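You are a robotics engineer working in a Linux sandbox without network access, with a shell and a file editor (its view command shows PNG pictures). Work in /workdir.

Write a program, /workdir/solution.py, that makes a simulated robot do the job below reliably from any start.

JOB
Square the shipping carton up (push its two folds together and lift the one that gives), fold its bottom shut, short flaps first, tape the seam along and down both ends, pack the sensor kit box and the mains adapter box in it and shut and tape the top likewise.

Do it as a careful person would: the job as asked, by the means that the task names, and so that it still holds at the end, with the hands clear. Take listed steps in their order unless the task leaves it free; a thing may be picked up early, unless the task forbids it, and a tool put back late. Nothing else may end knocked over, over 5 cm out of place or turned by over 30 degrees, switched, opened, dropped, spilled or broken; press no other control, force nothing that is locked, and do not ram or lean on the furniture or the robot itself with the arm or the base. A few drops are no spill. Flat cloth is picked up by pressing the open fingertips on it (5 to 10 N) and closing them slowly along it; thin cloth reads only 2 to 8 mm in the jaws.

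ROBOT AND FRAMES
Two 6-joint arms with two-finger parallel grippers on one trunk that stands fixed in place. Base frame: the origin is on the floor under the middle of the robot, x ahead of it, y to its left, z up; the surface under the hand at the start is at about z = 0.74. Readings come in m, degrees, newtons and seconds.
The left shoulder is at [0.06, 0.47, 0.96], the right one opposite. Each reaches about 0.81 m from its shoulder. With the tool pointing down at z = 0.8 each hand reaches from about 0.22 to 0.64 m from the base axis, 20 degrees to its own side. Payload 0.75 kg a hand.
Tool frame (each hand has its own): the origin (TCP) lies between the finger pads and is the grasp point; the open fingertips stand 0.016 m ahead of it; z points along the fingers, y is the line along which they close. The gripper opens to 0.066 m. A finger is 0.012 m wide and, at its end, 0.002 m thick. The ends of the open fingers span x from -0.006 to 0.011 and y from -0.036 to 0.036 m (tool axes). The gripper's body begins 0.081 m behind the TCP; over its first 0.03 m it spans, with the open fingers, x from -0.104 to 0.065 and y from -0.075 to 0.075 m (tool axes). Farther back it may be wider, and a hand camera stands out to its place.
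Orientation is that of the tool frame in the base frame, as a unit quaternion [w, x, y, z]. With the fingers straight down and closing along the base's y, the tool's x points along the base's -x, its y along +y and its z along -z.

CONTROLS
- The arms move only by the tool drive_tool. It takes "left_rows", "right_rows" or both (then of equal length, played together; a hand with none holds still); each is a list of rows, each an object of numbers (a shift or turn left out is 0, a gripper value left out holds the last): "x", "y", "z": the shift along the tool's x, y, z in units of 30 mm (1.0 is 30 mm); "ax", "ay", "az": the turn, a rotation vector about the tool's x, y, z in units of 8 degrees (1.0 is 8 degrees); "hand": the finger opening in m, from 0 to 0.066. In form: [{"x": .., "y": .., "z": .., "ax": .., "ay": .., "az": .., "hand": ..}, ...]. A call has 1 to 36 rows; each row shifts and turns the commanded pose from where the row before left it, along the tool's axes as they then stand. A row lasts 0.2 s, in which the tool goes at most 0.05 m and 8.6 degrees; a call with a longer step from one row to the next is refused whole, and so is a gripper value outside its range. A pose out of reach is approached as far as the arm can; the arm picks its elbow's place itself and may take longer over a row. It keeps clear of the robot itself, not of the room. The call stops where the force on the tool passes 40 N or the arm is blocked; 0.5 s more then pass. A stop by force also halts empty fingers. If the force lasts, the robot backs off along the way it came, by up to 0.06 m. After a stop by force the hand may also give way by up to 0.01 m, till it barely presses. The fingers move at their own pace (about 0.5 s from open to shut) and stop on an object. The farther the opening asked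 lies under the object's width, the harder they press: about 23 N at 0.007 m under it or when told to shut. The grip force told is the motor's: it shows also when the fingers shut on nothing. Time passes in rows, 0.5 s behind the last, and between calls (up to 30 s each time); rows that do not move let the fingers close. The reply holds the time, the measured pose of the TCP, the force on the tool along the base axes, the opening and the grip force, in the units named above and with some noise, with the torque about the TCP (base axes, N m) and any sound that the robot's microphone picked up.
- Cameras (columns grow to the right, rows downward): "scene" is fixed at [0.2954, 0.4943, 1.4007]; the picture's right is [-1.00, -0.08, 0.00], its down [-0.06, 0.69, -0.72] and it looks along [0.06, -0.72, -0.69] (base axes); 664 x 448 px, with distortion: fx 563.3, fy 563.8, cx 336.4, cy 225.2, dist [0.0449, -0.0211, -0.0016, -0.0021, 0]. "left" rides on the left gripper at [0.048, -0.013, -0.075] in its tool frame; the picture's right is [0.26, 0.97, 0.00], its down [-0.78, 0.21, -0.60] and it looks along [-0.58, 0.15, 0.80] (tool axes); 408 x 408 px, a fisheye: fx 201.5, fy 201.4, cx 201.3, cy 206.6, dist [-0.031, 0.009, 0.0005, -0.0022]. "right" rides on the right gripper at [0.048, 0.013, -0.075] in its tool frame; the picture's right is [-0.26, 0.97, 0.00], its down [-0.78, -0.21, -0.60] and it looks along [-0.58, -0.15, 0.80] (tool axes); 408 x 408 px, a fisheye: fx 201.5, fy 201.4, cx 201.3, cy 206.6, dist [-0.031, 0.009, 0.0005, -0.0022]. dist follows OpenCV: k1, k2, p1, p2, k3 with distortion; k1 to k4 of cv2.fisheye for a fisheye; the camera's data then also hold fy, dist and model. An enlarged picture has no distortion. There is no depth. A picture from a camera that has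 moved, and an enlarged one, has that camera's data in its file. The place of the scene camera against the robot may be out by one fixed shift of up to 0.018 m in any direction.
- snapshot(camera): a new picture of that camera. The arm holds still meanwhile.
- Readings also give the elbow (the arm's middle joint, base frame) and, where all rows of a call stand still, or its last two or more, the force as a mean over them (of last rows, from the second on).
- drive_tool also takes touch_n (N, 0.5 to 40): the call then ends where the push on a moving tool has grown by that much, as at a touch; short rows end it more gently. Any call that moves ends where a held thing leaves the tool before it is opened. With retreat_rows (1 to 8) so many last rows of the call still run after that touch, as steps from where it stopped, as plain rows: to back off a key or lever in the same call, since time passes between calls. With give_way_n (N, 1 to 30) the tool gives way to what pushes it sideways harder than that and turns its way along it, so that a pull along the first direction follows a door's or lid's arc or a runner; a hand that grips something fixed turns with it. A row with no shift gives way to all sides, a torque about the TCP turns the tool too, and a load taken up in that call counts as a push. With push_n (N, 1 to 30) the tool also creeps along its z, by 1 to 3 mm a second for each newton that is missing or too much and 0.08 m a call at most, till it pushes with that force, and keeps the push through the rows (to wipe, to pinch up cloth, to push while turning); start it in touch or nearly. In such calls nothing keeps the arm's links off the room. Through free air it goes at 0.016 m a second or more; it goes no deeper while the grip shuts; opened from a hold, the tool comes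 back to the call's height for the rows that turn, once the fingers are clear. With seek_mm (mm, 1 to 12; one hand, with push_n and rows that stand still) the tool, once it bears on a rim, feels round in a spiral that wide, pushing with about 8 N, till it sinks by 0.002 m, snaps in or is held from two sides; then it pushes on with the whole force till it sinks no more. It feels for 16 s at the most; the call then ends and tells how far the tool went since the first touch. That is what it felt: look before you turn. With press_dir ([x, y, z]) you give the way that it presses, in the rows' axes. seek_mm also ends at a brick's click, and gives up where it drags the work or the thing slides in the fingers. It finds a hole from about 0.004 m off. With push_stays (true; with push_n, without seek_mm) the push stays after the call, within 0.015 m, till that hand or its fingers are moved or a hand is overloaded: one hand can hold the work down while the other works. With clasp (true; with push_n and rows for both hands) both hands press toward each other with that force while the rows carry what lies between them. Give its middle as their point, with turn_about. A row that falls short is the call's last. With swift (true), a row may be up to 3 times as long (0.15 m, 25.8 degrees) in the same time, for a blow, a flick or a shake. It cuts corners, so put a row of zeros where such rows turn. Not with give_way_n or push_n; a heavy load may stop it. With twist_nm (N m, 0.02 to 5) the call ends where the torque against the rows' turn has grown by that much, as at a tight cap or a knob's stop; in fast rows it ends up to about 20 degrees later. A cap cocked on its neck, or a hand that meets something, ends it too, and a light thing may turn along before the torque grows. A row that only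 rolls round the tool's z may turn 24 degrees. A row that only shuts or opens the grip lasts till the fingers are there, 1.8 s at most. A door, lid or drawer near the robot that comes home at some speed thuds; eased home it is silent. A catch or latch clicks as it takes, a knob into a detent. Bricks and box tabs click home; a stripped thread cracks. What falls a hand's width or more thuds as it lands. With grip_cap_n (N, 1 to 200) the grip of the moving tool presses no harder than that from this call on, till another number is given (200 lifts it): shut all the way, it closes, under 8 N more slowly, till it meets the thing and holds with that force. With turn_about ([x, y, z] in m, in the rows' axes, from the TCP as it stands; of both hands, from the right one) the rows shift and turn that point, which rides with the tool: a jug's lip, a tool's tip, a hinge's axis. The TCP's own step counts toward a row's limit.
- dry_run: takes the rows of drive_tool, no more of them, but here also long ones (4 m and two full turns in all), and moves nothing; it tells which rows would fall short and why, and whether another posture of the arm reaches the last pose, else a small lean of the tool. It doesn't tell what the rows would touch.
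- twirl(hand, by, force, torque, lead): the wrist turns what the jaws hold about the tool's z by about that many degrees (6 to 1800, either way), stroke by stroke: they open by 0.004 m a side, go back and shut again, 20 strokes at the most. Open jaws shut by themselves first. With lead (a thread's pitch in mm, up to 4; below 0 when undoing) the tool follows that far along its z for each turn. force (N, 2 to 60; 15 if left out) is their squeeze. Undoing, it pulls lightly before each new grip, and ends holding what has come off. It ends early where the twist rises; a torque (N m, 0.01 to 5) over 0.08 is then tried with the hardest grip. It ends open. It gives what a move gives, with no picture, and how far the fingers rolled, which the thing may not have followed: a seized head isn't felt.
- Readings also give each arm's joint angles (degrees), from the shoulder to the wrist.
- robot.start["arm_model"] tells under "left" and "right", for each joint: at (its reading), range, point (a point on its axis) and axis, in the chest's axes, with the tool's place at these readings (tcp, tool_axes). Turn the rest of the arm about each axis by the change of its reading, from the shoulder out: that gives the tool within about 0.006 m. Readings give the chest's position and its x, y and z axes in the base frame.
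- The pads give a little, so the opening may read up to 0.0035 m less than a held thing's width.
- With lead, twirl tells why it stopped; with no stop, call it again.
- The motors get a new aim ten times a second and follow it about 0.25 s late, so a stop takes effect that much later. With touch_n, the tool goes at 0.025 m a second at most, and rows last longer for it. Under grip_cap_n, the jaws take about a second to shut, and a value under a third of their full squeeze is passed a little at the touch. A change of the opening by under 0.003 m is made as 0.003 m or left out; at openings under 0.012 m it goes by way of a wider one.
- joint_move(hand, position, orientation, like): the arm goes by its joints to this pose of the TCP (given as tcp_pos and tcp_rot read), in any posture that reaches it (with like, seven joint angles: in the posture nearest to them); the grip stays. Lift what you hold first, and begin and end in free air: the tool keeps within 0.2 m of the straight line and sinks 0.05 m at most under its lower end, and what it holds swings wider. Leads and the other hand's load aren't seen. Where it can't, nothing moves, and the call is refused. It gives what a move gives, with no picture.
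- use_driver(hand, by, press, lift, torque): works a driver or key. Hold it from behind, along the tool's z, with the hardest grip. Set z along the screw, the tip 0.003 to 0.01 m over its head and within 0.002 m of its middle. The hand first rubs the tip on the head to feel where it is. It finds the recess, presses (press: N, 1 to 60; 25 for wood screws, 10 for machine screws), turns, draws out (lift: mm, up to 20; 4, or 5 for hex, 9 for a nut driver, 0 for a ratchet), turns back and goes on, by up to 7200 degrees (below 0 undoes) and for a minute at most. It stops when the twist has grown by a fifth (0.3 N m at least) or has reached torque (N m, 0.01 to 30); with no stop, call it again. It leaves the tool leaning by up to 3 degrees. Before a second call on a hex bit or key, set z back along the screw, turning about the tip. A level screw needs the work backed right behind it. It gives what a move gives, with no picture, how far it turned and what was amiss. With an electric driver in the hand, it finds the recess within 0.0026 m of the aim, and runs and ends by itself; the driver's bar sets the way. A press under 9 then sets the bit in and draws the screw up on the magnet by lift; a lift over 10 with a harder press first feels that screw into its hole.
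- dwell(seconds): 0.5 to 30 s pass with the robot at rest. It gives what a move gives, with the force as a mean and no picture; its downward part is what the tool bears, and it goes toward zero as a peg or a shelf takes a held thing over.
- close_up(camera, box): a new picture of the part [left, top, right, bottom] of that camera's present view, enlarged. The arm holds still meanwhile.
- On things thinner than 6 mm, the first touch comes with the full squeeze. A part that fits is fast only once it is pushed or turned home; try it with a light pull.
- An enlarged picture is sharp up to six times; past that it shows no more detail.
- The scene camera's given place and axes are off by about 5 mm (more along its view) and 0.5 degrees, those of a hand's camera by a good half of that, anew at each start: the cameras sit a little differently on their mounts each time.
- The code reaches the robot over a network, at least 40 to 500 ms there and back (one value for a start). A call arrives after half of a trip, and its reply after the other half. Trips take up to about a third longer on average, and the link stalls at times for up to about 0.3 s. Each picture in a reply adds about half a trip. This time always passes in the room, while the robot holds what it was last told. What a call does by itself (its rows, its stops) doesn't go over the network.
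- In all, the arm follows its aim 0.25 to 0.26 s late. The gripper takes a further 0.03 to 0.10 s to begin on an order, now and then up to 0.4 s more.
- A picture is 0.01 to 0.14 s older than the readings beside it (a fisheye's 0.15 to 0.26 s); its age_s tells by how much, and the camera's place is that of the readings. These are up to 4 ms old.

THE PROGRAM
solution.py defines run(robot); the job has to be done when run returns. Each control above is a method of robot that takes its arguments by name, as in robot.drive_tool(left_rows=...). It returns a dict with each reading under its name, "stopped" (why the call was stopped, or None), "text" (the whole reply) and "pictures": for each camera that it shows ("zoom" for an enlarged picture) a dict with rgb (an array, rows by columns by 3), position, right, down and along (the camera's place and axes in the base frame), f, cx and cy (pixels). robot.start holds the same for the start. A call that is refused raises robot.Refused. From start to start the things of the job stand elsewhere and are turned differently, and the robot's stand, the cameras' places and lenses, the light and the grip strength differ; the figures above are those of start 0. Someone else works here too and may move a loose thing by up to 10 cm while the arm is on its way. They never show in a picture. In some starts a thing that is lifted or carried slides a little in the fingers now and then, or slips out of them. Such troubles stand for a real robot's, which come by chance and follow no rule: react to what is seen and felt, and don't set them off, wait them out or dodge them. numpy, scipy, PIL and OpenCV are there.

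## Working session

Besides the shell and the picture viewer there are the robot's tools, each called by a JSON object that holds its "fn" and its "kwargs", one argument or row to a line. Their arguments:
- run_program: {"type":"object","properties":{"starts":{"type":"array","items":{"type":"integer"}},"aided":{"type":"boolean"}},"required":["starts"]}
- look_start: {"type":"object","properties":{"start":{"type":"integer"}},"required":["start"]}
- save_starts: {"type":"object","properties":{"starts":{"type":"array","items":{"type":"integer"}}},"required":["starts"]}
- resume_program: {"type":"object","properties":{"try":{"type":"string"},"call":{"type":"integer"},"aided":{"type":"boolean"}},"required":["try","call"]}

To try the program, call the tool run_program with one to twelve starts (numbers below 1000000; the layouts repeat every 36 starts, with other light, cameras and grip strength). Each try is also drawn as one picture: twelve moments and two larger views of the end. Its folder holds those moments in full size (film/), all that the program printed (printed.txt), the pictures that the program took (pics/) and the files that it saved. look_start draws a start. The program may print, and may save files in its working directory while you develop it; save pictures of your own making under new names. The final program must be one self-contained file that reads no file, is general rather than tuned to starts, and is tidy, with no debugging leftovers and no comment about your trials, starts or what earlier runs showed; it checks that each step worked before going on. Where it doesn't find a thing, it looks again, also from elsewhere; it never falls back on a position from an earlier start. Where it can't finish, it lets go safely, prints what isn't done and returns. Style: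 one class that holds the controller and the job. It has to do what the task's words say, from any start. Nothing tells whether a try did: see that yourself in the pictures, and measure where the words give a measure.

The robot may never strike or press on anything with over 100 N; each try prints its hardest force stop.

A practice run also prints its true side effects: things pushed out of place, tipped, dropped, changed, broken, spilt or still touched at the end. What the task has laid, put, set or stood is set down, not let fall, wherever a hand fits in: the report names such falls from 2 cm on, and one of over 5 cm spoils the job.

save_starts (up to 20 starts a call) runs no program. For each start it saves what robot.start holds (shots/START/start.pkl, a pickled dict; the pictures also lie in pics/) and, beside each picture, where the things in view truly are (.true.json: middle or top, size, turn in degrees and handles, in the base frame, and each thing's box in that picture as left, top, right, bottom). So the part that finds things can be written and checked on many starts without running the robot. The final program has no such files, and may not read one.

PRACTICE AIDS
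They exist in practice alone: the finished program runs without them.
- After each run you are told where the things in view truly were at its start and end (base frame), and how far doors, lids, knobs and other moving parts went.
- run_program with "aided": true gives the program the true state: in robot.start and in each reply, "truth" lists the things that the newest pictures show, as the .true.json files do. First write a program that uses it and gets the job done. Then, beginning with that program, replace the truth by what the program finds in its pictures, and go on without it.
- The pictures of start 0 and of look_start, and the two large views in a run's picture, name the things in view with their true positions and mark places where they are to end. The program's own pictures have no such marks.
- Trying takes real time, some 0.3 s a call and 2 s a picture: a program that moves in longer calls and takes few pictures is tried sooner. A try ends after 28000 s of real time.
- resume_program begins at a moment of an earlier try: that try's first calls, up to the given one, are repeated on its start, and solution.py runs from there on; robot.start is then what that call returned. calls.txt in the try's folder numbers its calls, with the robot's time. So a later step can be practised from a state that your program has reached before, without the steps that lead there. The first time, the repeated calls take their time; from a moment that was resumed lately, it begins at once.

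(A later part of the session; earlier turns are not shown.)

View /workdir/tmp/m.png

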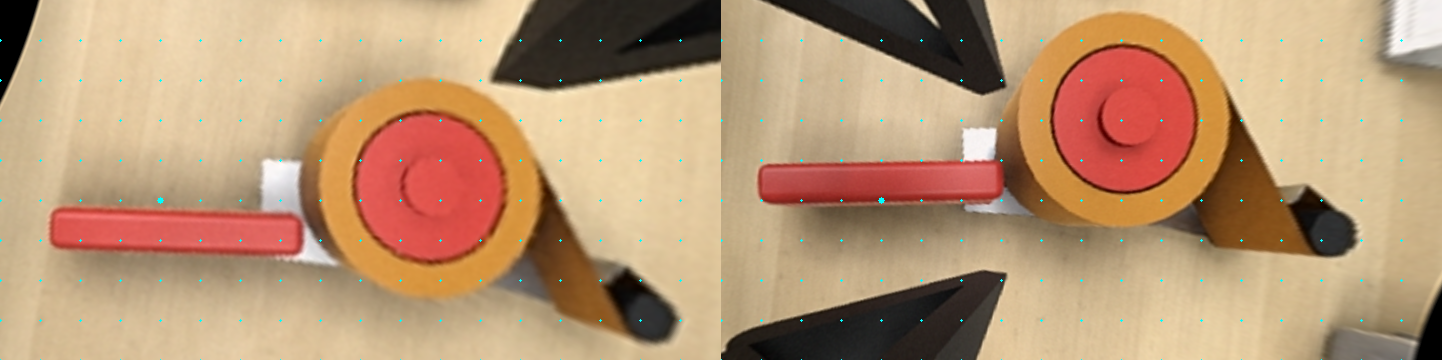

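```bash
cd /workdir; wc -l src/* dev/*; cat src/a_geom.py src/b_arm.py
```

```text
    103 src/a_geom.py
    259 src/b_arm.py
    156 src/c_see.py
    254 src/d_job.py
      0 dev/__pycache__
     17 dev/aid.py
      2 dev/fake.py
     66 dev/harness.py
     16 dev/layouts.py
    236 dev/lib.py
     37 dev/offline.py
     26 dev/vis.py
   1172 total
import numpy as np
import cv2
from scipy.spatial.transform import Rotation

X, Y, Z = np.eye(3)
HANDS = ("left", "right")
SIDE = {"left": 1, "right": -1}

# The arm: link lengths (m), joint ranges (degrees) and the fingertips' lead over the TCP.
ELBOW = np.array([0.0596, 0.0, 0.3])
FOREARM, HAND, TIP = 0.3, 0.1998, 0.016
JOINTS = [0, 1, 3, 4, 5, 6]
LOW = np.array([-175.0, -104, 2, -175, -105, -175]) + 2
HIGH = np.array([175.0, 70, 178, 175, 126, 175]) - 2
STIFFNESS = np.array([45.0, 230, 200, 60, 45, 10.5])
LAG = np.array([0.2, 0.55, 0.42, 0.1, 0.2, 0.3])
SAG = np.array([0.0, 0.35, 0.3, 0.3, 0.0, -0.3])
TABLE = 0.74


class Trouble(Exception):
    """A step that could not be done."""


def vec(*values):
    return np.array(values, float)


def unit(v):
    return np.asarray(v, float) / np.linalg.norm(v)


def wrap(degrees, period=360):
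    return (degrees + period / 2) % period - period / 2


def turn(axis, degrees):
    """Rotation matrices about base axis 0, 1 or 2, for one angle or an array of them."""
    a = np.radians(degrees)
    R = np.zeros(np.shape(a) + (3, 3))
    i, j = (axis + 1) % 3, (axis + 2) % 3
    R[..., axis, axis] = 1
    R[..., i, i] = R[..., j, j] = np.cos(a)
    R[..., j, i] = np.sin(a)
    R[..., i, j] = -np.sin(a)
    return R


def rotvec(R):
    return Rotation.from_matrix(R).as_rotvec()


def rotation(v):
    return Rotation.from_rotvec(v).as_matrix()


def heading(degrees):
    return turn(2, degrees)[:, 0]


def bearing(v):
    return float(np.degrees(np.arctan2(v[1], v[0])))


def aim(yaw, pitch, roll=0):
    """Tool axes: pointing along `yaw`, `pitch` below the level; at roll 0 the camera bracket is on top."""
    return turn(2, yaw) @ turn(1, 90 + pitch) @ turn(2, roll)


def tips_at(point, R):
    """The tool pose that puts the fingertips at a point."""
    return np.asarray(point, float) - TIP * R[:, 2], R


def blend(a, b, t):
    return a[0] + (b[0] - a[0]) * t, rotation(rotvec(b[1] @ a[1].T) * t) @ a[1]


def block(centre, size, R=np.eye(3)):
    """A cuboid to keep clear of."""
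    return np.asarray(centre, float), np.asarray(size, float) / 2, R


def gap_to(solid, points):
    centre, half, R = solid
    d = np.abs((points - centre) @ R) - half
    return np.linalg.norm(np.maximum(d, 0), axis=-1) + np.minimum(d.max(axis=-1), 0)


def steps(a, b, shift, degrees, whole=True):
    """How many steps of at most this shift and turn lead from one pose to another."""
    angle = np.degrees(np.arccos(np.clip((np.sum(a[1] * b[1]) - 1) / 2, -1, 1)))
    count = max(np.linalg.norm(b[0] - a[0]) / shift, angle / degrees)
    return max(1, int(np.ceil(count))) if whole else count


def between(poses):
    """The poses with others filled in between them."""
    filled = [poses[0]]
    for a, b in zip(poses, poses[1:]):
        parts = steps(a, b, 0.04, 12)
        filled += [blend(a, b, (k + 1) / parts) for k in range(parts)]
    return filled
class Arms:
    def __init__(self, robot):
        self.robot = robot
        self.state = robot.start
        self.shoulder = {h: vec(0.06, 0.47 * SIDE[h], 0.96) for h in HANDS}
        self.command = {h: self.pose(h) for h in HANDS}
        self.target = {h: self.joints(h) for h in HANDS}
        self.bias = {h: np.zeros(6) for h in HANDS}
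        self.trend = {h: np.zeros(6) for h in HANDS}
        self.push = {h: np.zeros(3) for h in HANDS}
        self.load = {h: np.zeros((0, 4)) for h in HANDS}
        self.working_point = {h: TIP * Z for h in HANDS}
        self.solids = {"platform": block((-0.13, 0, 0.63), (0.6, 1.6, 0.4))}
        self.random = np.random.default_rng(0)

    # ---- readings

    def call(self, name, **arguments):
        reply = getattr(self.robot, name)(**arguments)
        if "left_tcp_pos" in reply:
            self.state = reply
        return reply

    def pose(self, hand):
        w, x, y, z = self.state[hand + "_tcp_rot"]
        return np.array(self.state[hand + "_tcp_pos"], float), Rotation.from_quat([x, y, z, w]).as_matrix()

    def tips(self, hand):
        p, R = self.pose(hand)
        return p + TIP * R[:, 2]

    def joints(self, hand):
        return np.array(self.state[hand + "_joint angles"], float)[JOINTS]

    def opening(self, hand):
        return self.state[hand + "_grip_width"]

    def goal(self, hand):
        return self.forward(hand, self.target[hand])

    # ---- kinematics

    def links(self, hand, q):
        """Elbow, wrist, TCP, tool axes and joint axes for one set of joint angles or an array of them."""
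        q = np.asarray(q, float)
        s = -SIDE[hand]
        R1 = turn(2, s * q[..., 0])
        R2 = R1 @ turn(1, q[..., 1])
        R3 = R2 @ turn(1, q[..., 2])
        R4 = R3 @ turn(2, s * q[..., 3])
        R = R4 @ turn(1, q[..., 4]) @ turn(2, s * q[..., 5])
        elbow = self.shoulder[hand] + R2 @ ELBOW
        wrist = elbow + FOREARM * R3[..., 2]
        axes = [s * R1[..., 2], R1[..., 1], R1[..., 1], s * R3[..., 2], R4[..., 1], s * R[..., 2]]
        return elbow, wrist, wrist + HAND * R[..., 2], R, axes

    def forward(self, hand, q):
        return self.links(hand, q)[2:4]

    def yielding(self, hand, q, force):
        """How far the soft joints give (degrees) when the hand's working point presses with a force."""
        elbow, wrist, tcp, R, axes = self.links(hand, q)
        pivots = np.array([self.shoulder[hand]] * 2 + [elbow] + [wrist] * 3)
        return np.degrees(np.cross(axes, tcp + R @ self.working_point[hand] - pivots) @ force / STIFFNESS)

    def inverse(self, hand, pose, bend):
        """Joint angles for a pose with the wrist bent to the side `bend` (+1 or -1); None if out of reach."""
        p, R = pose
        s = -SIDE[hand]
        w = p - HAND * R[:, 2] - self.shoulder[hand]
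        upper, lean = np.linalg.norm(ELBOW), np.arctan2(ELBOW[0], ELBOW[2])
        c = (w @ w - upper ** 2 - FOREARM ** 2) / (2 * upper * FOREARM)
        if abs(c) > 0.975:
            return None
        e = np.arccos(c)
        q2 = np.arctan2(np.hypot(w[0], w[1]), w[2]) - np.arctan2(FOREARM * np.sin(e), upper + FOREARM * c) - lean
        M = (turn(2, bearing(w)) @ turn(1, np.degrees(q2 + e + lean))).T @ R
        q = np.degrees([s * np.arctan2(w[1], w[0]), q2, e + lean,
                        s * np.arctan2(bend * M[1, 2], bend * M[0, 2]),
                        bend * np.arccos(np.clip(M[2, 2], -1, 1)),
                        s * np.arctan2(bend * M[2, 1], -bend * M[2, 0])])
        return q if np.all(q >= LOW) and np.all(q <= HIGH) else None

    def follow(self, hand, poses, bend):
        """Joint angles along a row of close poses; None if the wrist would jump or a pose is out of reach."""
        path = []
        for pose in poses:
            q = self.inverse(hand, pose, bend)
            if q is None or abs(q[4]) < 8 or (path and np.abs(q - path[-1]).max() > 60):
                return None
            path.append(q)

    def posture(self, hand, poses):
        """The wrist bend in which the arm can go through all the poses with most to spare, and that spare."""
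        best = None, -1
        for bend in (1, -1):
            path = self.follow(hand, between(poses), bend)
            if path is not None:
                spare = min((path - LOW).min(), (HIGH - path).min(), np.abs(path[:, 4]).min() - 8)
                if spare > best[1]:
                    best = bend, spare
        return best

    # ---- keeping clear

    def spheres(self, hand, q, width=None):
        """Balls that cover the hand, its load and the arm: centres (..., n, 3) and radii."""
        y = (self.opening(hand) if width is None else width) / 2
        fingers = [(0, s * (y + out), z, r) for s in (-1, 1)
                   for out, z, r in ((0.001, 0.009, 0.007), (0.004, -0.008, 0.011), (0.008, -0.03, 0.017),
                                     (0.012, -0.058, 0.024))]
        body = [(0, -0.056, -0.092, 0.021), (0, 0.056, -0.092, 0.021), (0, 0, -0.1, 0.035),
                (0.047, -0.013 * SIDE[hand], -0.088, 0.02), (-0.08, 0, -0.1, 0.028), (-0.05, 0, -0.125, 0.028),
                (0, 0, -0.15, 0.035)]
        local = np.vstack([fingers, body, self.load[hand]])
        elbow, wrist, tcp, R, _ = self.links(hand, q)
        tool = tcp[..., None, :] + np.einsum("...ij,nj->...ni", R, local[:, :3])
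        arm = [wrist + (elbow - wrist) * t for t in np.linspace(0, 1, 6)]
        arm += [elbow + (self.shoulder[hand] - elbow) * t for t in (0.25, 0.5, 0.75, 1)]
        return np.concatenate([tool, np.stack(arm, -2)], -2), np.r_[local[:, 3], [0.038] * 6, [0.05] * 4]

    def clearance(self, hand, q, ignore=(), width=None, other=True):
        """The least distance of the arm at each set of joint angles from the known things and from the robot."""
        points, radii = self.spheres(hand, q, width)
        gaps = [(points[..., :-2, 2] - TABLE - radii[:-2]).min(-1)]
        gaps += [(gap_to(solid, points) - radii).min(-1) for name, solid in self.solids.items() if name not in ignore]
        pairs = [(points[..., 8:-10, :], radii[8:-10], points[..., -8:, :], radii[-8:] - 0.02)]
        if other:
            mate = HANDS[hand == "left"]
            pairs.append((points, radii, *self.spheres(mate, self.target[mate])))
        for a, ra, b, rb in pairs:
            apart = np.linalg.norm(a[..., :, None, :] - b[..., None, :, :], axis=-1) - ra[:, None] - rb
            gaps.append(apart.min((-1, -2)))
        return np.min(gaps, axis=0)

    def route(self, hand, end):
        """Corners in joint space from where the arm is to `end`, clear of everything known."""
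        start = self.target[hand]
        weight = vec(1.0, 1.0, 0.8, 0.4, 0.5, 0.25)
        ends = self.clearance(hand, np.array([start, end]))

        def free(a, b):
            q = np.linspace(a, b, int(np.abs((b - a) * weight).max() / 1.5) + 2)
            need = 0.03
            for at, gap in zip((start, end), ends):
                need = np.minimum(need, gap - 0.002 + 0.001 * np.linalg.norm((q - at) * weight, axis=1))
            return np.all(self.clearance(hand, q) >= need)

        if free(start, end):
            return [start, end]
        trees = [[(start, None)], [(end, None)]]
        for attempt in range(1500):
            mine, theirs = trees[attempt % 2], trees[1 - attempt % 2]
            base = mine[self.random.integers(len(mine))][0]
            q = base + self.random.normal(0, 12, 6) / weight + vec(0, -6, -3, 0, 0, 0)
            q = np.clip(q, np.maximum(LOW, vec(-40, -70, 20, -175, -105, -175)), HIGH)
            near = min(mine, key=lambda node: np.linalg.norm((node[0] - q) * weight))
            if not free(near[0], q):
                continue
            mine.append((q, near))
            near = min(theirs, key=lambda node: np.linalg.norm((node[0] - q) * weight))
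            if free(q, near[0]):
                halves = []
                for node in (mine[-1], near)[::1 - 2 * (attempt % 2)]:
                    halves.append([])
                    while node:
                        halves[-1].append(node[0])
                        node = node[1]
                corners = halves[0][::-1] + halves[1]
                for _ in range(40):
                    i = self.random.integers(1, len(corners) - 1) if len(corners) > 2 else 0
                    for share in (1, 0.5, 0.2) if i else ():
                        q = corners[i] + share * ((corners[i - 1] + corners[i + 1]) / 2 - corners[i])
                        if free(corners[i - 1], q) and free(q, corners[i + 1]):
                            corners[i:i + 1] = [] if share == 1 else [q]
                            break
                return corners
        raise Trouble(f"no clear way for the {hand} arm")

    # ---- moving

    def play(self, paths, grip=None, push=None, **options):
        """Run joint paths of equal length. `push` gives the force that a hand is to press with by the end."""
        count = len(next(iter(paths.values())))
        poses = {}
        for h, path in paths.items():
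            forces = np.linspace(self.push[h], (push or {}).get(h, self.push[h]), count + 1)[1:]
            aims = []
            for q, force in zip(path, forces):
                self.trend[h] = np.clip(self.trend[h] + (q - self.target[h]) / 0.15, -1, 1)
                self.target[h], self.push[h] = q, force
                aims.append(q + self.bias[h] + LAG * self.trend[h] - SAG + self.yielding(h, q, force))
            poses[h] = [self.command[h]] + list(zip(*self.forward(h, np.clip(aims, LOW - 1.5, HIGH + 1.5))))
        rows = {h: [] for h in paths}
        for i in range(count):
            parts = max(steps(poses[h][i], poses[h][i + 1], 0.048, 8.4) for h in paths)
            for h in paths:
                for k in range(parts):
                    (p0, R0), (p, R) = (blend(poses[h][i], poses[h][i + 1], t / parts) for t in (k, k + 1))
                    step = np.r_[R0.T @ (p - p0) / 0.03, np.degrees(rotvec(R0.T @ R)) / 8]
                    rows[h].append(dict(zip(("x", "y", "z", "ax", "ay", "az"), step.tolist())))
        for h in paths:
            self.command[h] = poses[h][-1]
            if grip and h in grip:
                rows[h][0]["hand"] = float(grip[h])
        for first in range(0, len(rows[h]), 36):
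            reply = self.call("drive_tool", **{h + "_rows": rows[h][first:first + 36] for h in rows}, **options)
            if reply["stopped"] or "out of reach" in reply["text"]:
                for h in paths:
                    self.command[h], self.target[h] = self.pose(h), self.joints(h)
                    self.bias[h], self.push[h] = np.zeros(6), np.zeros(3)
                raise Trouble(f"the arm stopped: {reply['stopped'] or 'out of reach'}")

    def go(self, pace=0.025, grip=None, push=None, **ways):
        """Move each named hand in straight lines through a pose or a list of poses, `pace` m a row."""
        ways = {h: [self.goal(h)] + ([way] if isinstance(way, tuple) else list(way)) for h, way in ways.items()}
        poses = {h: [way[0]] for h, way in ways.items()}
        for i in range(max(map(len, ways.values())) - 1):
            legs = {h: (way[min(i, len(way) - 1)], way[min(i + 1, len(way) - 1)]) for h, way in ways.items()}
            parts = max(steps(*leg, pace, min(7, 400 * pace)) for leg in legs.values())
            for h, leg in legs.items():
                poses[h] += [blend(*leg, (k + 1) / parts) for k in range(parts)]
        paths = {h: self.follow(h, poses[h][1:], np.sign(self.target[h][4])) for h in ways}
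        if any(path is None for path in paths.values()):
            raise Trouble("a move lies out of reach")
        self.play(paths, grip, push)

    def travel(self, hand, pose, bend=None, grip=None):
        """Take a hand through free air to a pose, changing the arm's posture if need be."""
        options = [q for b in ((bend,) if bend else (1, -1)) if (q := self.inverse(hand, pose, b)) is not None]
        if not options:
            raise Trouble(f"the {hand} hand can't reach")
        self.swing(hand, min(options, key=lambda q: np.abs(q - self.target[hand]).sum()), grip)

    def swing(self, hand, end, grip=None):
        corners, path = self.route(hand, end), []
        for a, b in zip(corners, corners[1:]):
            fine = list(zip(*self.forward(hand, np.linspace(a, b, 21))))
            parts = max(20 * max(steps(p, q, 0.04, 7.5, whole=False) for p, q in zip(fine, fine[1:])),
                        np.abs(b - a).max() / 8)
            path += list(np.linspace(a, b, int(parts) + 2)[1:])
        self.bias[hand] = np.zeros(6)
        self.play({hand: path}, None if grip is None else {hand: grip}, {hand: np.zeros(3)})

    def settle(self, *hands, within=0.002):
        """Take out what the soft joints lag behind their aim, in free air."""
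        for _ in range(4):
            off = [h for h in hands if np.linalg.norm(self.pose(h)[0] - self.goal(h)[0]) > within]
            if not off:
                break
            for h in off:
                short = self.target[h] - self.joints(h)
                self.bias[h] = np.clip(self.bias[h] + 0.7 * short, -2, 2)
                self.trend[h] = np.clip(self.trend[h] + short / 0.2, -1, 1)
            self.play({h: [self.target[h]] * 2 for h in off})

    def grip(self, **widths):
        self.call("drive_tool", **{h + "_rows": [{"hand": float(w)}] for h, w in widths.items()})wc: dev/__pycache__: Is a directory
```

```bash
cd /workdir; cat src/c_see.py src/d_job.py
```

```text
# ---- seeing: a view is a hand camera's picture; a shape is a thing's faces and the dark lines on it

def pixels(view, points):
    """Where points show in a fisheye view."""
    c = (points - view["position"]) @ view["axes"].T
    r = np.hypot(c[..., 0], c[..., 1]) + 1e-9
    a = np.arctan2(r, c[..., 2])
    scale = a * np.polyval([*view["dist"][::-1], 1], a * a) / r
    return np.stack([view["cx"] + view["f"] * c[..., 0] * scale, view["cy"] + view["fy"] * c[..., 1] * scale], -1)


def sample(view, uv):
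    """The colours at an array of picture places."""
    flat = uv.reshape(-1, uv.shape[-2], 2).astype(np.float32)
    colours = cv2.remap(view["colour"], flat, None, cv2.INTER_LINEAR, borderMode=cv2.BORDER_REPLICATE)
    return colours.reshape(*uv.shape[:-1], 3)


def in_sight(view, points):
    """Which points lie within the view and behind no part of the robot."""
    ray = points - view["position"]
    far = np.linalg.norm(ray, axis=-1, keepdims=True)
    ray = ray / far
    seen = ray @ view["axes"][2] > np.cos(np.radians(55))
    centres, radii = view["robot"]
    offsets = centres - view["position"]
    along = ray @ offsets.T
    hidden = (np.sum(offsets ** 2, 1) - along ** 2 < radii ** 2) & (along > 0) & (along < far)
    return seen & ~hidden.any(-1)


def behind(faces, eye, points):
    """Which points a face hides; a face is a parallelogram, given by its corners."""
    corner, a, b = faces[:, 0], faces[:, 1] - faces[:, 0], faces[:, 3] - faces[:, 0]
    ray = points - eye
    matrix = np.stack(np.broadcast_arrays(a, b, -ray[:, None]), -1) + 1e-9 * np.eye(3)
    u, v, t = np.moveaxis(np.linalg.solve(matrix, np.broadcast_to(eye - corner, matrix.shape[:-1])[..., None])[..., 0], -1, 0)
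    ahead = (1 - t) * np.linalg.norm(ray, axis=1)[:, None]
    return ((abs(u - 0.5) < 0.51) & (abs(v - 0.5) < 0.51) & (t > 0) & (ahead > 0.004)).any(1)


def plate(corner, a, b):
    return [corner, corner + a, corner + a + b, corner + b]


def sides(outline):
    return [(outline[i - 1], outline[i]) for i in range(len(outline))]


def cuboid(centre, size, R):
    """A cuboid's top and side faces, and its edges."""
    low = plate(centre - R @ size / 2, R[:, 0] * size[0], R[:, 1] * size[1])
    up = R[:, 2] * size[2]
    top = [p + up for p in low]
    return [top] + [plate(p, q - p, up) for p, q in sides(low)], sides(top) + sides(low) + list(zip(low, top))


def edge_marks(view, ends, dark, reach):
    """For short stretches of outline: their normals, and the offsets and strengths of the best edges beside them."""
    tangent = ends[:, 1] - ends[:, 0]
    normal = tangent[:, ::-1] * (-1, 1) / np.linalg.norm(tangent, axis=1)[:, None]
    line = ends[:, None, 0] + tangent[:, None] * np.linspace(0.05, 0.95, 9)[:, None]
    offsets = np.arange(-reach - 3, reach + 3.1, 0.5)
    profile = sample(view, line[:, :, None] + normal[:, None, None] * offsets[:, None]).mean(1)
    profile /= profile.mean(1, keepdims=True)
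    step = profile[:, 8:-4] - profile[:, 4:-8]
    light = profile.mean(-1)
    ridge = np.maximum(np.minimum(light[:, 12:], light[:, :-12]) - light[:, 6:-6], 0)
    strength = np.where(dark[:, None], ridge, np.sqrt(step.mean(-1) ** 2 + 4 * step.var(-1)))
    before, middle, after = strength[:, :-2], strength[:, 1:-1], strength[:, 2:]
    peaks = np.where((middle > before) & (middle >= after), middle, 0)
    place = offsets[7:-7] + 0.25 * np.clip((after - before) / (2 * middle - before - after + 1e-9), -1, 1)
    best = np.argsort(-peaks, axis=1)[:, :6]
    height = np.take_along_axis(peaks, best, 1) ** 2
    return normal, np.take_along_axis(place, best, 1), height / (height + 0.04 ** 2)


def outline(views, shape, values):
    """A shape's faces, edges and which of those are dark lines, for each view.

    The last values are six for each view: by how much its hand is turned about the tips (degrees) and shifted."""
    faces, edges, lines = shape(values[:-6 * len(views)])
    dark = np.arange(len(edges) + len(lines)) >= len(edges)
    return [[view["tips"] + (np.array(part) - view["tips"] - error[3:]) @ rotation(np.radians(error[:3]))
             for part in (faces, edges + lines)] + [dark]
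            for view, error in zip(views, values[-6 * len(views):].reshape(-1, 6))]


def edge_terms(view, faces, edges, dark, nudged, reach):
    """The edges found beside the visible outline, and how far each of the nudged outlines moves towards them."""
    parts = np.clip(np.linalg.norm(np.diff(pixels(view, edges), axis=1), axis=-1)[:, 0] / 12, 1, 25).astype(int)
    which = np.repeat(np.arange(len(edges)), parts)
    shares = np.concatenate([(np.arange(n)[:, None] + (0, 1, 0.5)) / n for n in parts])[..., None]
    spots = edges[which, :1] * (1 - shares) + edges[which, 1:] * shares
    uv = pixels(view, spots)
    keep = in_sight(view, spots).all(1) & ~behind(faces, view["position"], spots[:, 2])
    keep &= np.linalg.norm(uv[:, 1] - uv[:, 0], axis=1) > 3
    if not keep.any():
        return np.zeros((0, len(nudged))), np.zeros((0, 6)), np.zeros((0, 6))
    which, shares, uv = which[keep], shares[keep, 2], uv[keep]
    normal, place, weight = edge_marks(view, uv, dark[which], reach)
    moved = pixels(view, nudged[:, which, 0] * (1 - shares) + nudged[:, which, 1] * shares) - uv[:, 2]
    if 'DRAW' in globals(): view['drawn'] = uv, normal
    return np.sum(moved * normal, -1).T, place, weight


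def align(views, shape, prior, scatter, reaches=(20, 8, 4)):
    """Fit a shape to the edges in some views, from prior values and their covariance.

    Gives the fitted values, their covariance and the share of the outline that was found."""
    count = len(prior)
    root = np.linalg.cholesky(scatter + 1e-14 * np.eye(count))
    x, random = np.zeros(count), np.random.default_rng(0)
    for reach in reaches:
        nudged = [outline(views, shape, prior + root @ (x + nudge)) for nudge in 0.01 * np.eye(count)]
        terms = [edge_terms(view, *lines, np.array([other[i][1] for other in nudged]), reach)
                 for i, (view, lines) in enumerate(zip(views, outline(views, shape, prior + root @ x)))]
        J, place, weight = map(np.concatenate, zip(*terms))
        if len(J) < 8:
            return prior, scatter, 0.0
        J = J / 0.01
        tries = random.normal(size=(60, count))
        tries *= (np.linspace(0, 1, 60) * np.minimum(1.5, reach / np.abs(tries @ J.T).max(1)))[:, None]
        for blur in np.geomspace(reach / 5, 0.9, 10):
            match = weight * np.exp(-0.5 * ((place - (tries @ J.T)[..., None]) / blur) ** 2)
            trust = match / (match.sum(-1, keepdims=True) + 0.15) / (3 * blur ** 2)
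            firmness = (J.T * trust.sum(-1)[:, None]) @ J + np.eye(count)
            tries = np.linalg.solve(firmness, ((trust * place).sum(-1) @ J - x)[..., None])[..., 0]
        found = match.max(-1)
        best = np.argmax(np.log(found + 0.15).sum(1) / 3 - 0.5 * np.sum((x + tries) ** 2, 1))
        x = x + tries[best]
    if 'DRAW' in globals(): DRAW(views, [len(t[0]) for t in terms], J @ tries[best], found[best])
    return prior + root @ x, root @ np.linalg.inv(firmness[best]) @ root.T, found[best].mean()


def finger_shape(p, R):
    corners = np.array([(0.0135, 0.0443, -0.008), (0.0087, 0.0333, 0.016), (-0.0002, 0.0326, 0.016), (-0.0128, 0.0359, -0.02)])
    edges = [edge for s in (-1, 1) for edge in sides(p + (corners * (1, s, 1)) @ R.T)[1:]]
    return lambda v: ([plate(p + R[:, 2], X, Y)], edges, [])


def box_shape(size, height):
    return lambda v: (*cuboid(vec(v[0], v[1], height), size, turn(2, v[2])), [])


def pack_shape(v):
    """The flat carton: its outline, the slots between the upper layer's flaps, and their creases."""
    def at(along, across):
        return vec(v[0], v[1], TABLE + np.interp(along, (-0.18, -0.03), (0.007, 0.0135))) + turn(2, v[2]) @ vec(along, across, 0)
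    edges = [(at(-0.1808, -0.1237), at(-0.1808, 0.1237)), (at(0.1804, -0.127), at(0.1804, 0.127))]
    lines = []
    for s in (-1, 1):
        edges += [(at(-0.1808, s * 0.1237), at(-0.0295, s * 0.1237)), (at(-0.0295, s * 0.127), at(0.1804, s * 0.127))]
        lines += [(at(-0.0295, s * 0.053), at(-0.0295, s * 0.12)), (at(-0.0295, s * 0.0513), at(0.1804, s * 0.0513)),
                  (at(-0.0295, s * 0.047), at(-0.1808, s * 0.047))]
    return [plate(vec(0, 0, TABLE), X, Y)], edges, lines
# The carton: half the distances between its hinges, their heights over the walls' middle, and a flap's depth.
LONG, WIDE, LOW_HINGE, HIGH_HINGE, FLAP, BOARD = 0.106, 0.0715, 0.0465, 0.0505, 0.075, 0.0035
# The tape gun, from the middle of its handle: x towards the roller, z along the roller's axle.
GRASP, ROLLER, ROLLER_RADIUS = vec(0.038, 0, -0.003), vec(0.234, -0.033, 0), 0.0125
GUN_TOOL = aim(0, 51, 180)
GUN_BALLS = np.array([(-0.045, 0, 0, 0.022), (-0.005, 0, 0, 0.022), (0.123, 0.025, 0, 0.062),
                      (0.19, -0.02, 0, 0.033), (0.228, -0.028, 0, 0.028)])


BOXES = {"sensor kit box": vec(0.11, 0.054, 0.04), "mains adapter box": vec(0.082, 0.05, 0.04)}


class Job(Arms):
    def spot(self, along=0.0, across=0.0, up=0.0):
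        """A point of the carton: along its seam to the left, across it to the near side, and up from its middle."""
        return self.carton[0] + self.carton[1] @ vec(along, across, up)

    def on_flap(self, out, angle, radius, off=0.0):
        """A point over the upper flap on the wall that faces `out`, folded in by `angle`, and the way to push it."""
        long = abs(out @ self.carton[1][:, 1]) > 0.7
        hinge = self.spot(up=HIGH_HINGE if long else LOW_HINGE) + out * (WIDE if long else LONG)
        a = np.radians(angle)
        face = out * np.cos(a) + Z * np.sin(a)
        return hinge + (Z * np.cos(a) - out * np.sin(a)) * radius + face * off, -face

    def place_carton(self, centre, yaw, height=FLAP):
        self.carton = np.asarray(centre, float), turn(2, yaw)
        top = centre[2] + HIGH_HINGE + height
        self.solids["carton"] = block((*centre[:2], (top + TABLE) / 2), (0.218, 0.155, top - TABLE), self.carton[1])

    def approach(self, ways, grip=None):
        """Bring hands to the first poses of their ways, in postures that reach the rest."""
        for h, way in ways.items():
            bend = self.posture(h, way)[0]
            if bend is None:
                raise Trouble(f"the {h} hand can't reach")
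            self.travel(h, way[0], bend, grip)
        self.settle(*ways)

    def shift(self, pace=0.025, grip=None, **moves):
        """Move hands by vectors, ending any push."""
        self.go(pace, grip, {h: np.zeros(3) for h in moves},
                **{h: (self.goal(h)[0] + move, self.goal(h)[1]) for h, move in moves.items()})

    def fold_long_flaps(self):
        t, w = self.carton[1].T[:2]
        out = {"left": -w, "right": w}
        tool = {"left": aim(bearing(-t) - 30, 45), "right": aim(bearing(-w) + 10, 60)}
        angles = (0, 20, 40, 60, 80, 93)
        ways = {}
        for h in HANDS:
            stages = [(0, 0.035)] + [(a, 0.007) for a in angles]
            ways[h] = [tips_at(self.on_flap(out[h], a, 0.056, off)[0] + t * (0.025 + SIDE[h] * 0.012 * a / 90), tool[h])
                       for a, off in stages]
        self.approach(ways, grip=0)
        for k, a in enumerate(angles):
            self.go(0.01, push={h: 5 * self.on_flap(out[h], a, 0)[1] for h in HANDS},
                    **{h: ways[h][k + 1] for h in HANDS})
        self.note("long flaps down")
        self.go(0.012, push={h: np.zeros(3) for h in HANDS},
                **{h: [ways[h][-3], (ways[h][-4][0] + out[h] * 0.03 + Z * 0.05, tool[h])] for h in HANDS})

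    def take_gun(self):
        handle, G = self.find_gun()
        for skew in (0, 3, -3, 6, -6, 9, -9):
            tool = turn(2, skew) @ G @ GUN_TOOL
            way = [(handle + G @ GRASP + Z * up, tool) for up in (0.07, 0, 0.1)]
            if self.posture("right", way)[1] > 1.5:
                break
        self.approach({"right": way}, grip=0.06)
        self.go(0.012, right=way[1])
        self.settle("right")
        self.grip(right=0)
        self.gun_home = way[1]
        self.gun_in_hand = -GUN_TOOL.T @ GRASP, GUN_TOOL.T
        p, R = self.gun_in_hand
        self.load["right"] = np.c_[p + GUN_BALLS[:, :3] @ R.T, GUN_BALLS[:, 3]]
        self.working_point["right"] = p + R @ ROLLER
        del self.solids["gun"]
        self.go(0.01, right=way[2])

    def roller_at(self, along, up, lean, across=0.0):
        """The right hand's pose with the roller's axle at a place over the seam and the handle leaning ahead."""
        t, w = self.carton[1].T[:2]
        G = rotation(w * np.radians(lean)) @ np.column_stack([-Z, -t, w])
        tool = G @ self.gun_in_hand[1].T
        return self.spot(along, across, up) - tool @ self.working_point["right"], tool

    def return_gun(self):
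        p, R = self.gun_home
        self.approach({"right": [(p + Z * 0.07, R), (p, R)]})
        self.go(0.008, right=(p + Z * 0.002, R), push={"right": -3 * Z})
        self.grip(right=0.06)
        self.load["right"], self.working_point["right"] = np.zeros((0, 4)), TIP * Z
        self.shift(0.012, right=Z * 0.08)

    def clasp_way(self, end, yaw, rolls, tool_roll, contact, pitches):
        """Both hands' poses and pushes for clasping the short walls and rolling the carton over to a new place."""
        start, first = self.carton[0], bearing(self.carton[1][:, 0])
        place = lambda centre, yaw, roll: centre + turn(2, yaw) @ turn(0, roll) @ contact
        a, b = place(start, first, rolls[0]), place(end, yaw, rolls[1])
        middle = vec(*(a + b)[:2] / 2, 0.915)
        stages = [(a, first, 0, 0.035), (a, first, 0, 0), (a + Z * 0.04, first, 0, 0)]
        stages += [(middle, (first + yaw) / 2, share, 0) for share in np.linspace(0, 1, 9)]
        stages += [(b + Z * 0.04, yaw, 1, 0), (b, yaw, 1, 0), (b, yaw, 1, 0.035)]
        ways, pushes = {h: [] for h in HANDS}, []
        for point, heads, share, off in stages:
            C = turn(2, heads) @ turn(0, rolls[0] + (rolls[1] - rolls[0]) * share)
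            pitch = pitches[0] + (pitches[1] - pitches[0]) * (1 - np.cos(np.pi * share)) / 2
            for h in HANDS:
                tool = C @ aim(90 + 90 * SIDE[h], pitch, tool_roll)
                ways[h].append(tips_at(point + C[:, 0] * SIDE[h] * (LONG + 0.002 + off), tool))
            pushes.append({h: -8 * SIDE[h] * C[:, 0] * (off == 0) for h in HANDS})
        return ways, pushes

    def clasp(self, ways, pushes, grip):
        self.approach(ways, grip)
        for k, push in enumerate(pushes[1:], 1):
            self.go(0.01 if k in (1, len(pushes) - 2) else 0.015, push=push, **{h: ways[h][k] for h in HANDS})

    def carry(self, end, yaw):
        """Move the carton between two fingertips."""
        start, first = self.carton[0], bearing(self.carton[1][:, 0])
        end = vec(*end[:2], start[2])
        stages = [(0, 0, 0.035), (0, 0, 0)] + [(share, 0.018, 0) for share in np.linspace(0, 1, 4)]
        stages += [(1, 0, 0), (1, 0, 0.035)]
        frames = [(start + (end - start) * share + Z * (0.015 + up), turn(2, first + (yaw - first) * share), off)
                  for share, up, off in stages]
        ways = {}
        for h in HANDS:
            options = [[tips_at(p + C[:, 0] * SIDE[h] * (LONG + 0.002 + off), C @ aim(90 + 90 * SIDE[h], pitch, roll))
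                        for p, C, off in frames] for pitch in (15, 25, 35, 45) for roll in (90, -90)]
            ways[h] = max(options, key=lambda way: self.posture(h, way)[1])
        self.clasp(ways, [{h: -4 * SIDE[h] * C[:, 0] * (off == 0) for h in HANDS} for p, C, off in frames], 0)
        self.place_carton(end, yaw)

    def best_way(self, options, ignore=(), width=None):
        """Of (hand, poses, merit) options, the one that the arm goes through most freely, with its wrist bend."""
        best = None, 0
        for hand, way, merit in options:
            for bend in (1, -1):
                path = self.follow(hand, between(way), bend)
                if path is not None:
                    spare = min((path - LOW).min(), (HIGH - path).min(), np.abs(path[:, 4]).min() - 8)
                    gap = self.clearance(hand, path, ignore, width, other=False).min()
                    score = min(spare, 12, 1000 * gap) * merit
                    if score > best[1]:
                        best = (hand, way, bend), score
        return best[0]

    def grips_on(self, name, hands=HANDS):
        centre, yaw = self.boxes[name]
        tools = [(aim(yaw + back, pitch, roll), 1 + pitch / 45) for back in (0, 180) for pitch in (90, 76, 62, 48)
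                 for roll in (0, 180)]
        return [(h, [(centre + Z * up - R[:, 2] * off, R) for up, off in ((0.012, 0.06), (0.012, 0), (0.07, 0))], merit)
                for h in hands for R, merit in tools]

    def pick(self, name, options):
        hand, way, bend = self.best_way(options, [name], 0.066)
        self.travel(hand, way[0], bend, 0.066)
        self.settle(hand)
        self.go(0.012, **{hand: way[1]})
        self.settle(hand)
        self.grip(**{hand: 0.03})
        centre, yaw = self.boxes[name]
        p, R = way[1]
        held = R.T @ (centre - p), R.T @ turn(2, yaw)
        self.load[hand] = np.array([(*(held[0] + held[1][:, 0] * a), 0.032) for a in (-0.03, 0, 0.03)])
        del self.solids[name]
        self.go(0.012, **{hand: way[2]})
        return hand, held

    def release(self, hand):
        self.grip(**{hand: 0.066})
        self.load[hand] = np.zeros((0, 4))

    def park(self, name, spot):
        hand, (offset, axes) = self.pick(name, self.grips_on(name))
        ways = {yaw: [(spot + Z * up - R @ offset, R) for up in (0.06, 0.002, 0.06)]
                for yaw in range(0, 360, 30) for R in [turn(2, yaw) @ axes.T]}
        load, self.load[hand] = self.load[hand], np.zeros((0, 4))
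        _, way, bend = self.best_way([(hand, way, 1) for way in ways.values()])
        self.load[hand] = load
        self.travel(hand, way[0], bend)
        self.settle(hand)
        self.go(0.008, **{hand: way[1]})
        self.note("parked")
        self.release(hand)
        self.shift(0.015, **{hand: Z * 0.07})
        self.place_box(name, spot, bearing((way[0][1] @ axes)[:, 0]))

    def place_box(self, name, centre, yaw):
        self.boxes[name] = np.asarray(centre, float), yaw
        self.solids[name] = block(centre, BOXES[name], turn(2, yaw))

    def drag_nearer(self, name):
        """Draw a box that is too far to grip towards the robot, with a fingertip on its lid."""
        centre, yaw = self.boxes[name]
        options = []
        for h in HANDS:
            along = heading(yaw) * np.sign(heading(yaw) @ (self.shoulder[h] - centre))
            point = centre + along * 0.02 + Z * 0.02
            for swing in (-25, 0, 25):
                for pitch in (47, 55):
                    for roll in (90, -90):
                        R = aim(bearing(point - self.shoulder[h]) + swing, pitch, roll)
                        options.append((h, [tips_at(point + vec(-back, 0, up), R)
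                                            for back, up in ((0, 0.04), (0, 0), (0.09, 0), (0.09, 0.05))], 1))
        hand, way, bend = self.best_way(options, [name], 0)
        self.travel(hand, way[0], bend, 0)
        self.settle(hand)
        self.go(0.008, push={hand: -5 * Z}, **{hand: way[1]})
        self.go(0.008, **{hand: way[2]})
        self.go(0.012, push={hand: np.zeros(3)}, **{hand: way[3]})

    def flap_way(self, hand, stages, along):
        """Fingertip poses at the long flap that a hand looks after, for (angle, distance off its outer face) stages."""
        t, w = self.carton[1].T[:2]
        tool = aim(bearing(-SIDE[hand] * t), 52)
        return [tips_at(self.on_flap(SIDE[hand] * w, angle, 0.056, off)[0] + t * SIDE[hand] * along, tool)
                for angle, off in stages]

    def splay_long_flaps(self):
        """Bend the long flaps outwards, so that a hand fits into the carton."""
        w = self.carton[1][:, 1]
        angles = (0, -25, -50, -72)
        ways = {h: self.flap_way(h, [(0, -0.028)] + [(a, -0.008) for a in angles] + [(-25, -0.03)], 0.02) for h in HANDS}
        for way in ways.values():
            way.insert(0, (way[0][0] + Z * 0.05, way[0][1]))
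            way.append((way[-1][0] + Z * 0.06, way[0][1]))
        self.approach(ways, grip=0)
        self.go(0.012, **{h: ways[h][1] for h in HANDS})
        for k, a in enumerate(angles, 2):
            self.go(0.01, push={h: -3 * self.on_flap(SIDE[h] * w, a, 0)[1] for h in HANDS}, **{h: ways[h][k] for h in HANDS})
        self.note("splayed")
        self.go(0.012, push={h: np.zeros(3) for h in HANDS}, **{h: ways[h][-2:] for h in HANDS})

    def pack(self, name, stages):
        """Take a box from the deck and set it down through (along, height of its middle, lean) stages."""
        centre, yaw = self.boxes[name]
        options = [("left", [(centre + Z * up, aim(yaw + back, 83)) for up in (0.07, 0.02, 0.08)], 1) for back in (0, 180)]
        _, (offset, axes) = self.pick(name, options)
        t, w = self.carton[1].T[:2]
        way = []
        for along, height, lean in stages:
            R = rotation(w * np.radians(lean)) @ aim(bearing(-w), 83)
            way.append((vec(*self.spot(along)[:2], height) - R @ offset, R))
        self.approach({"left": way})
        self.call("snapshot", camera="left")
        for pose in way[1:]:
            self.go(0.008, left=pose)
            self.note("lower")
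        self.release("left")
        self.go(0.01, left=way[-2::-1])
```

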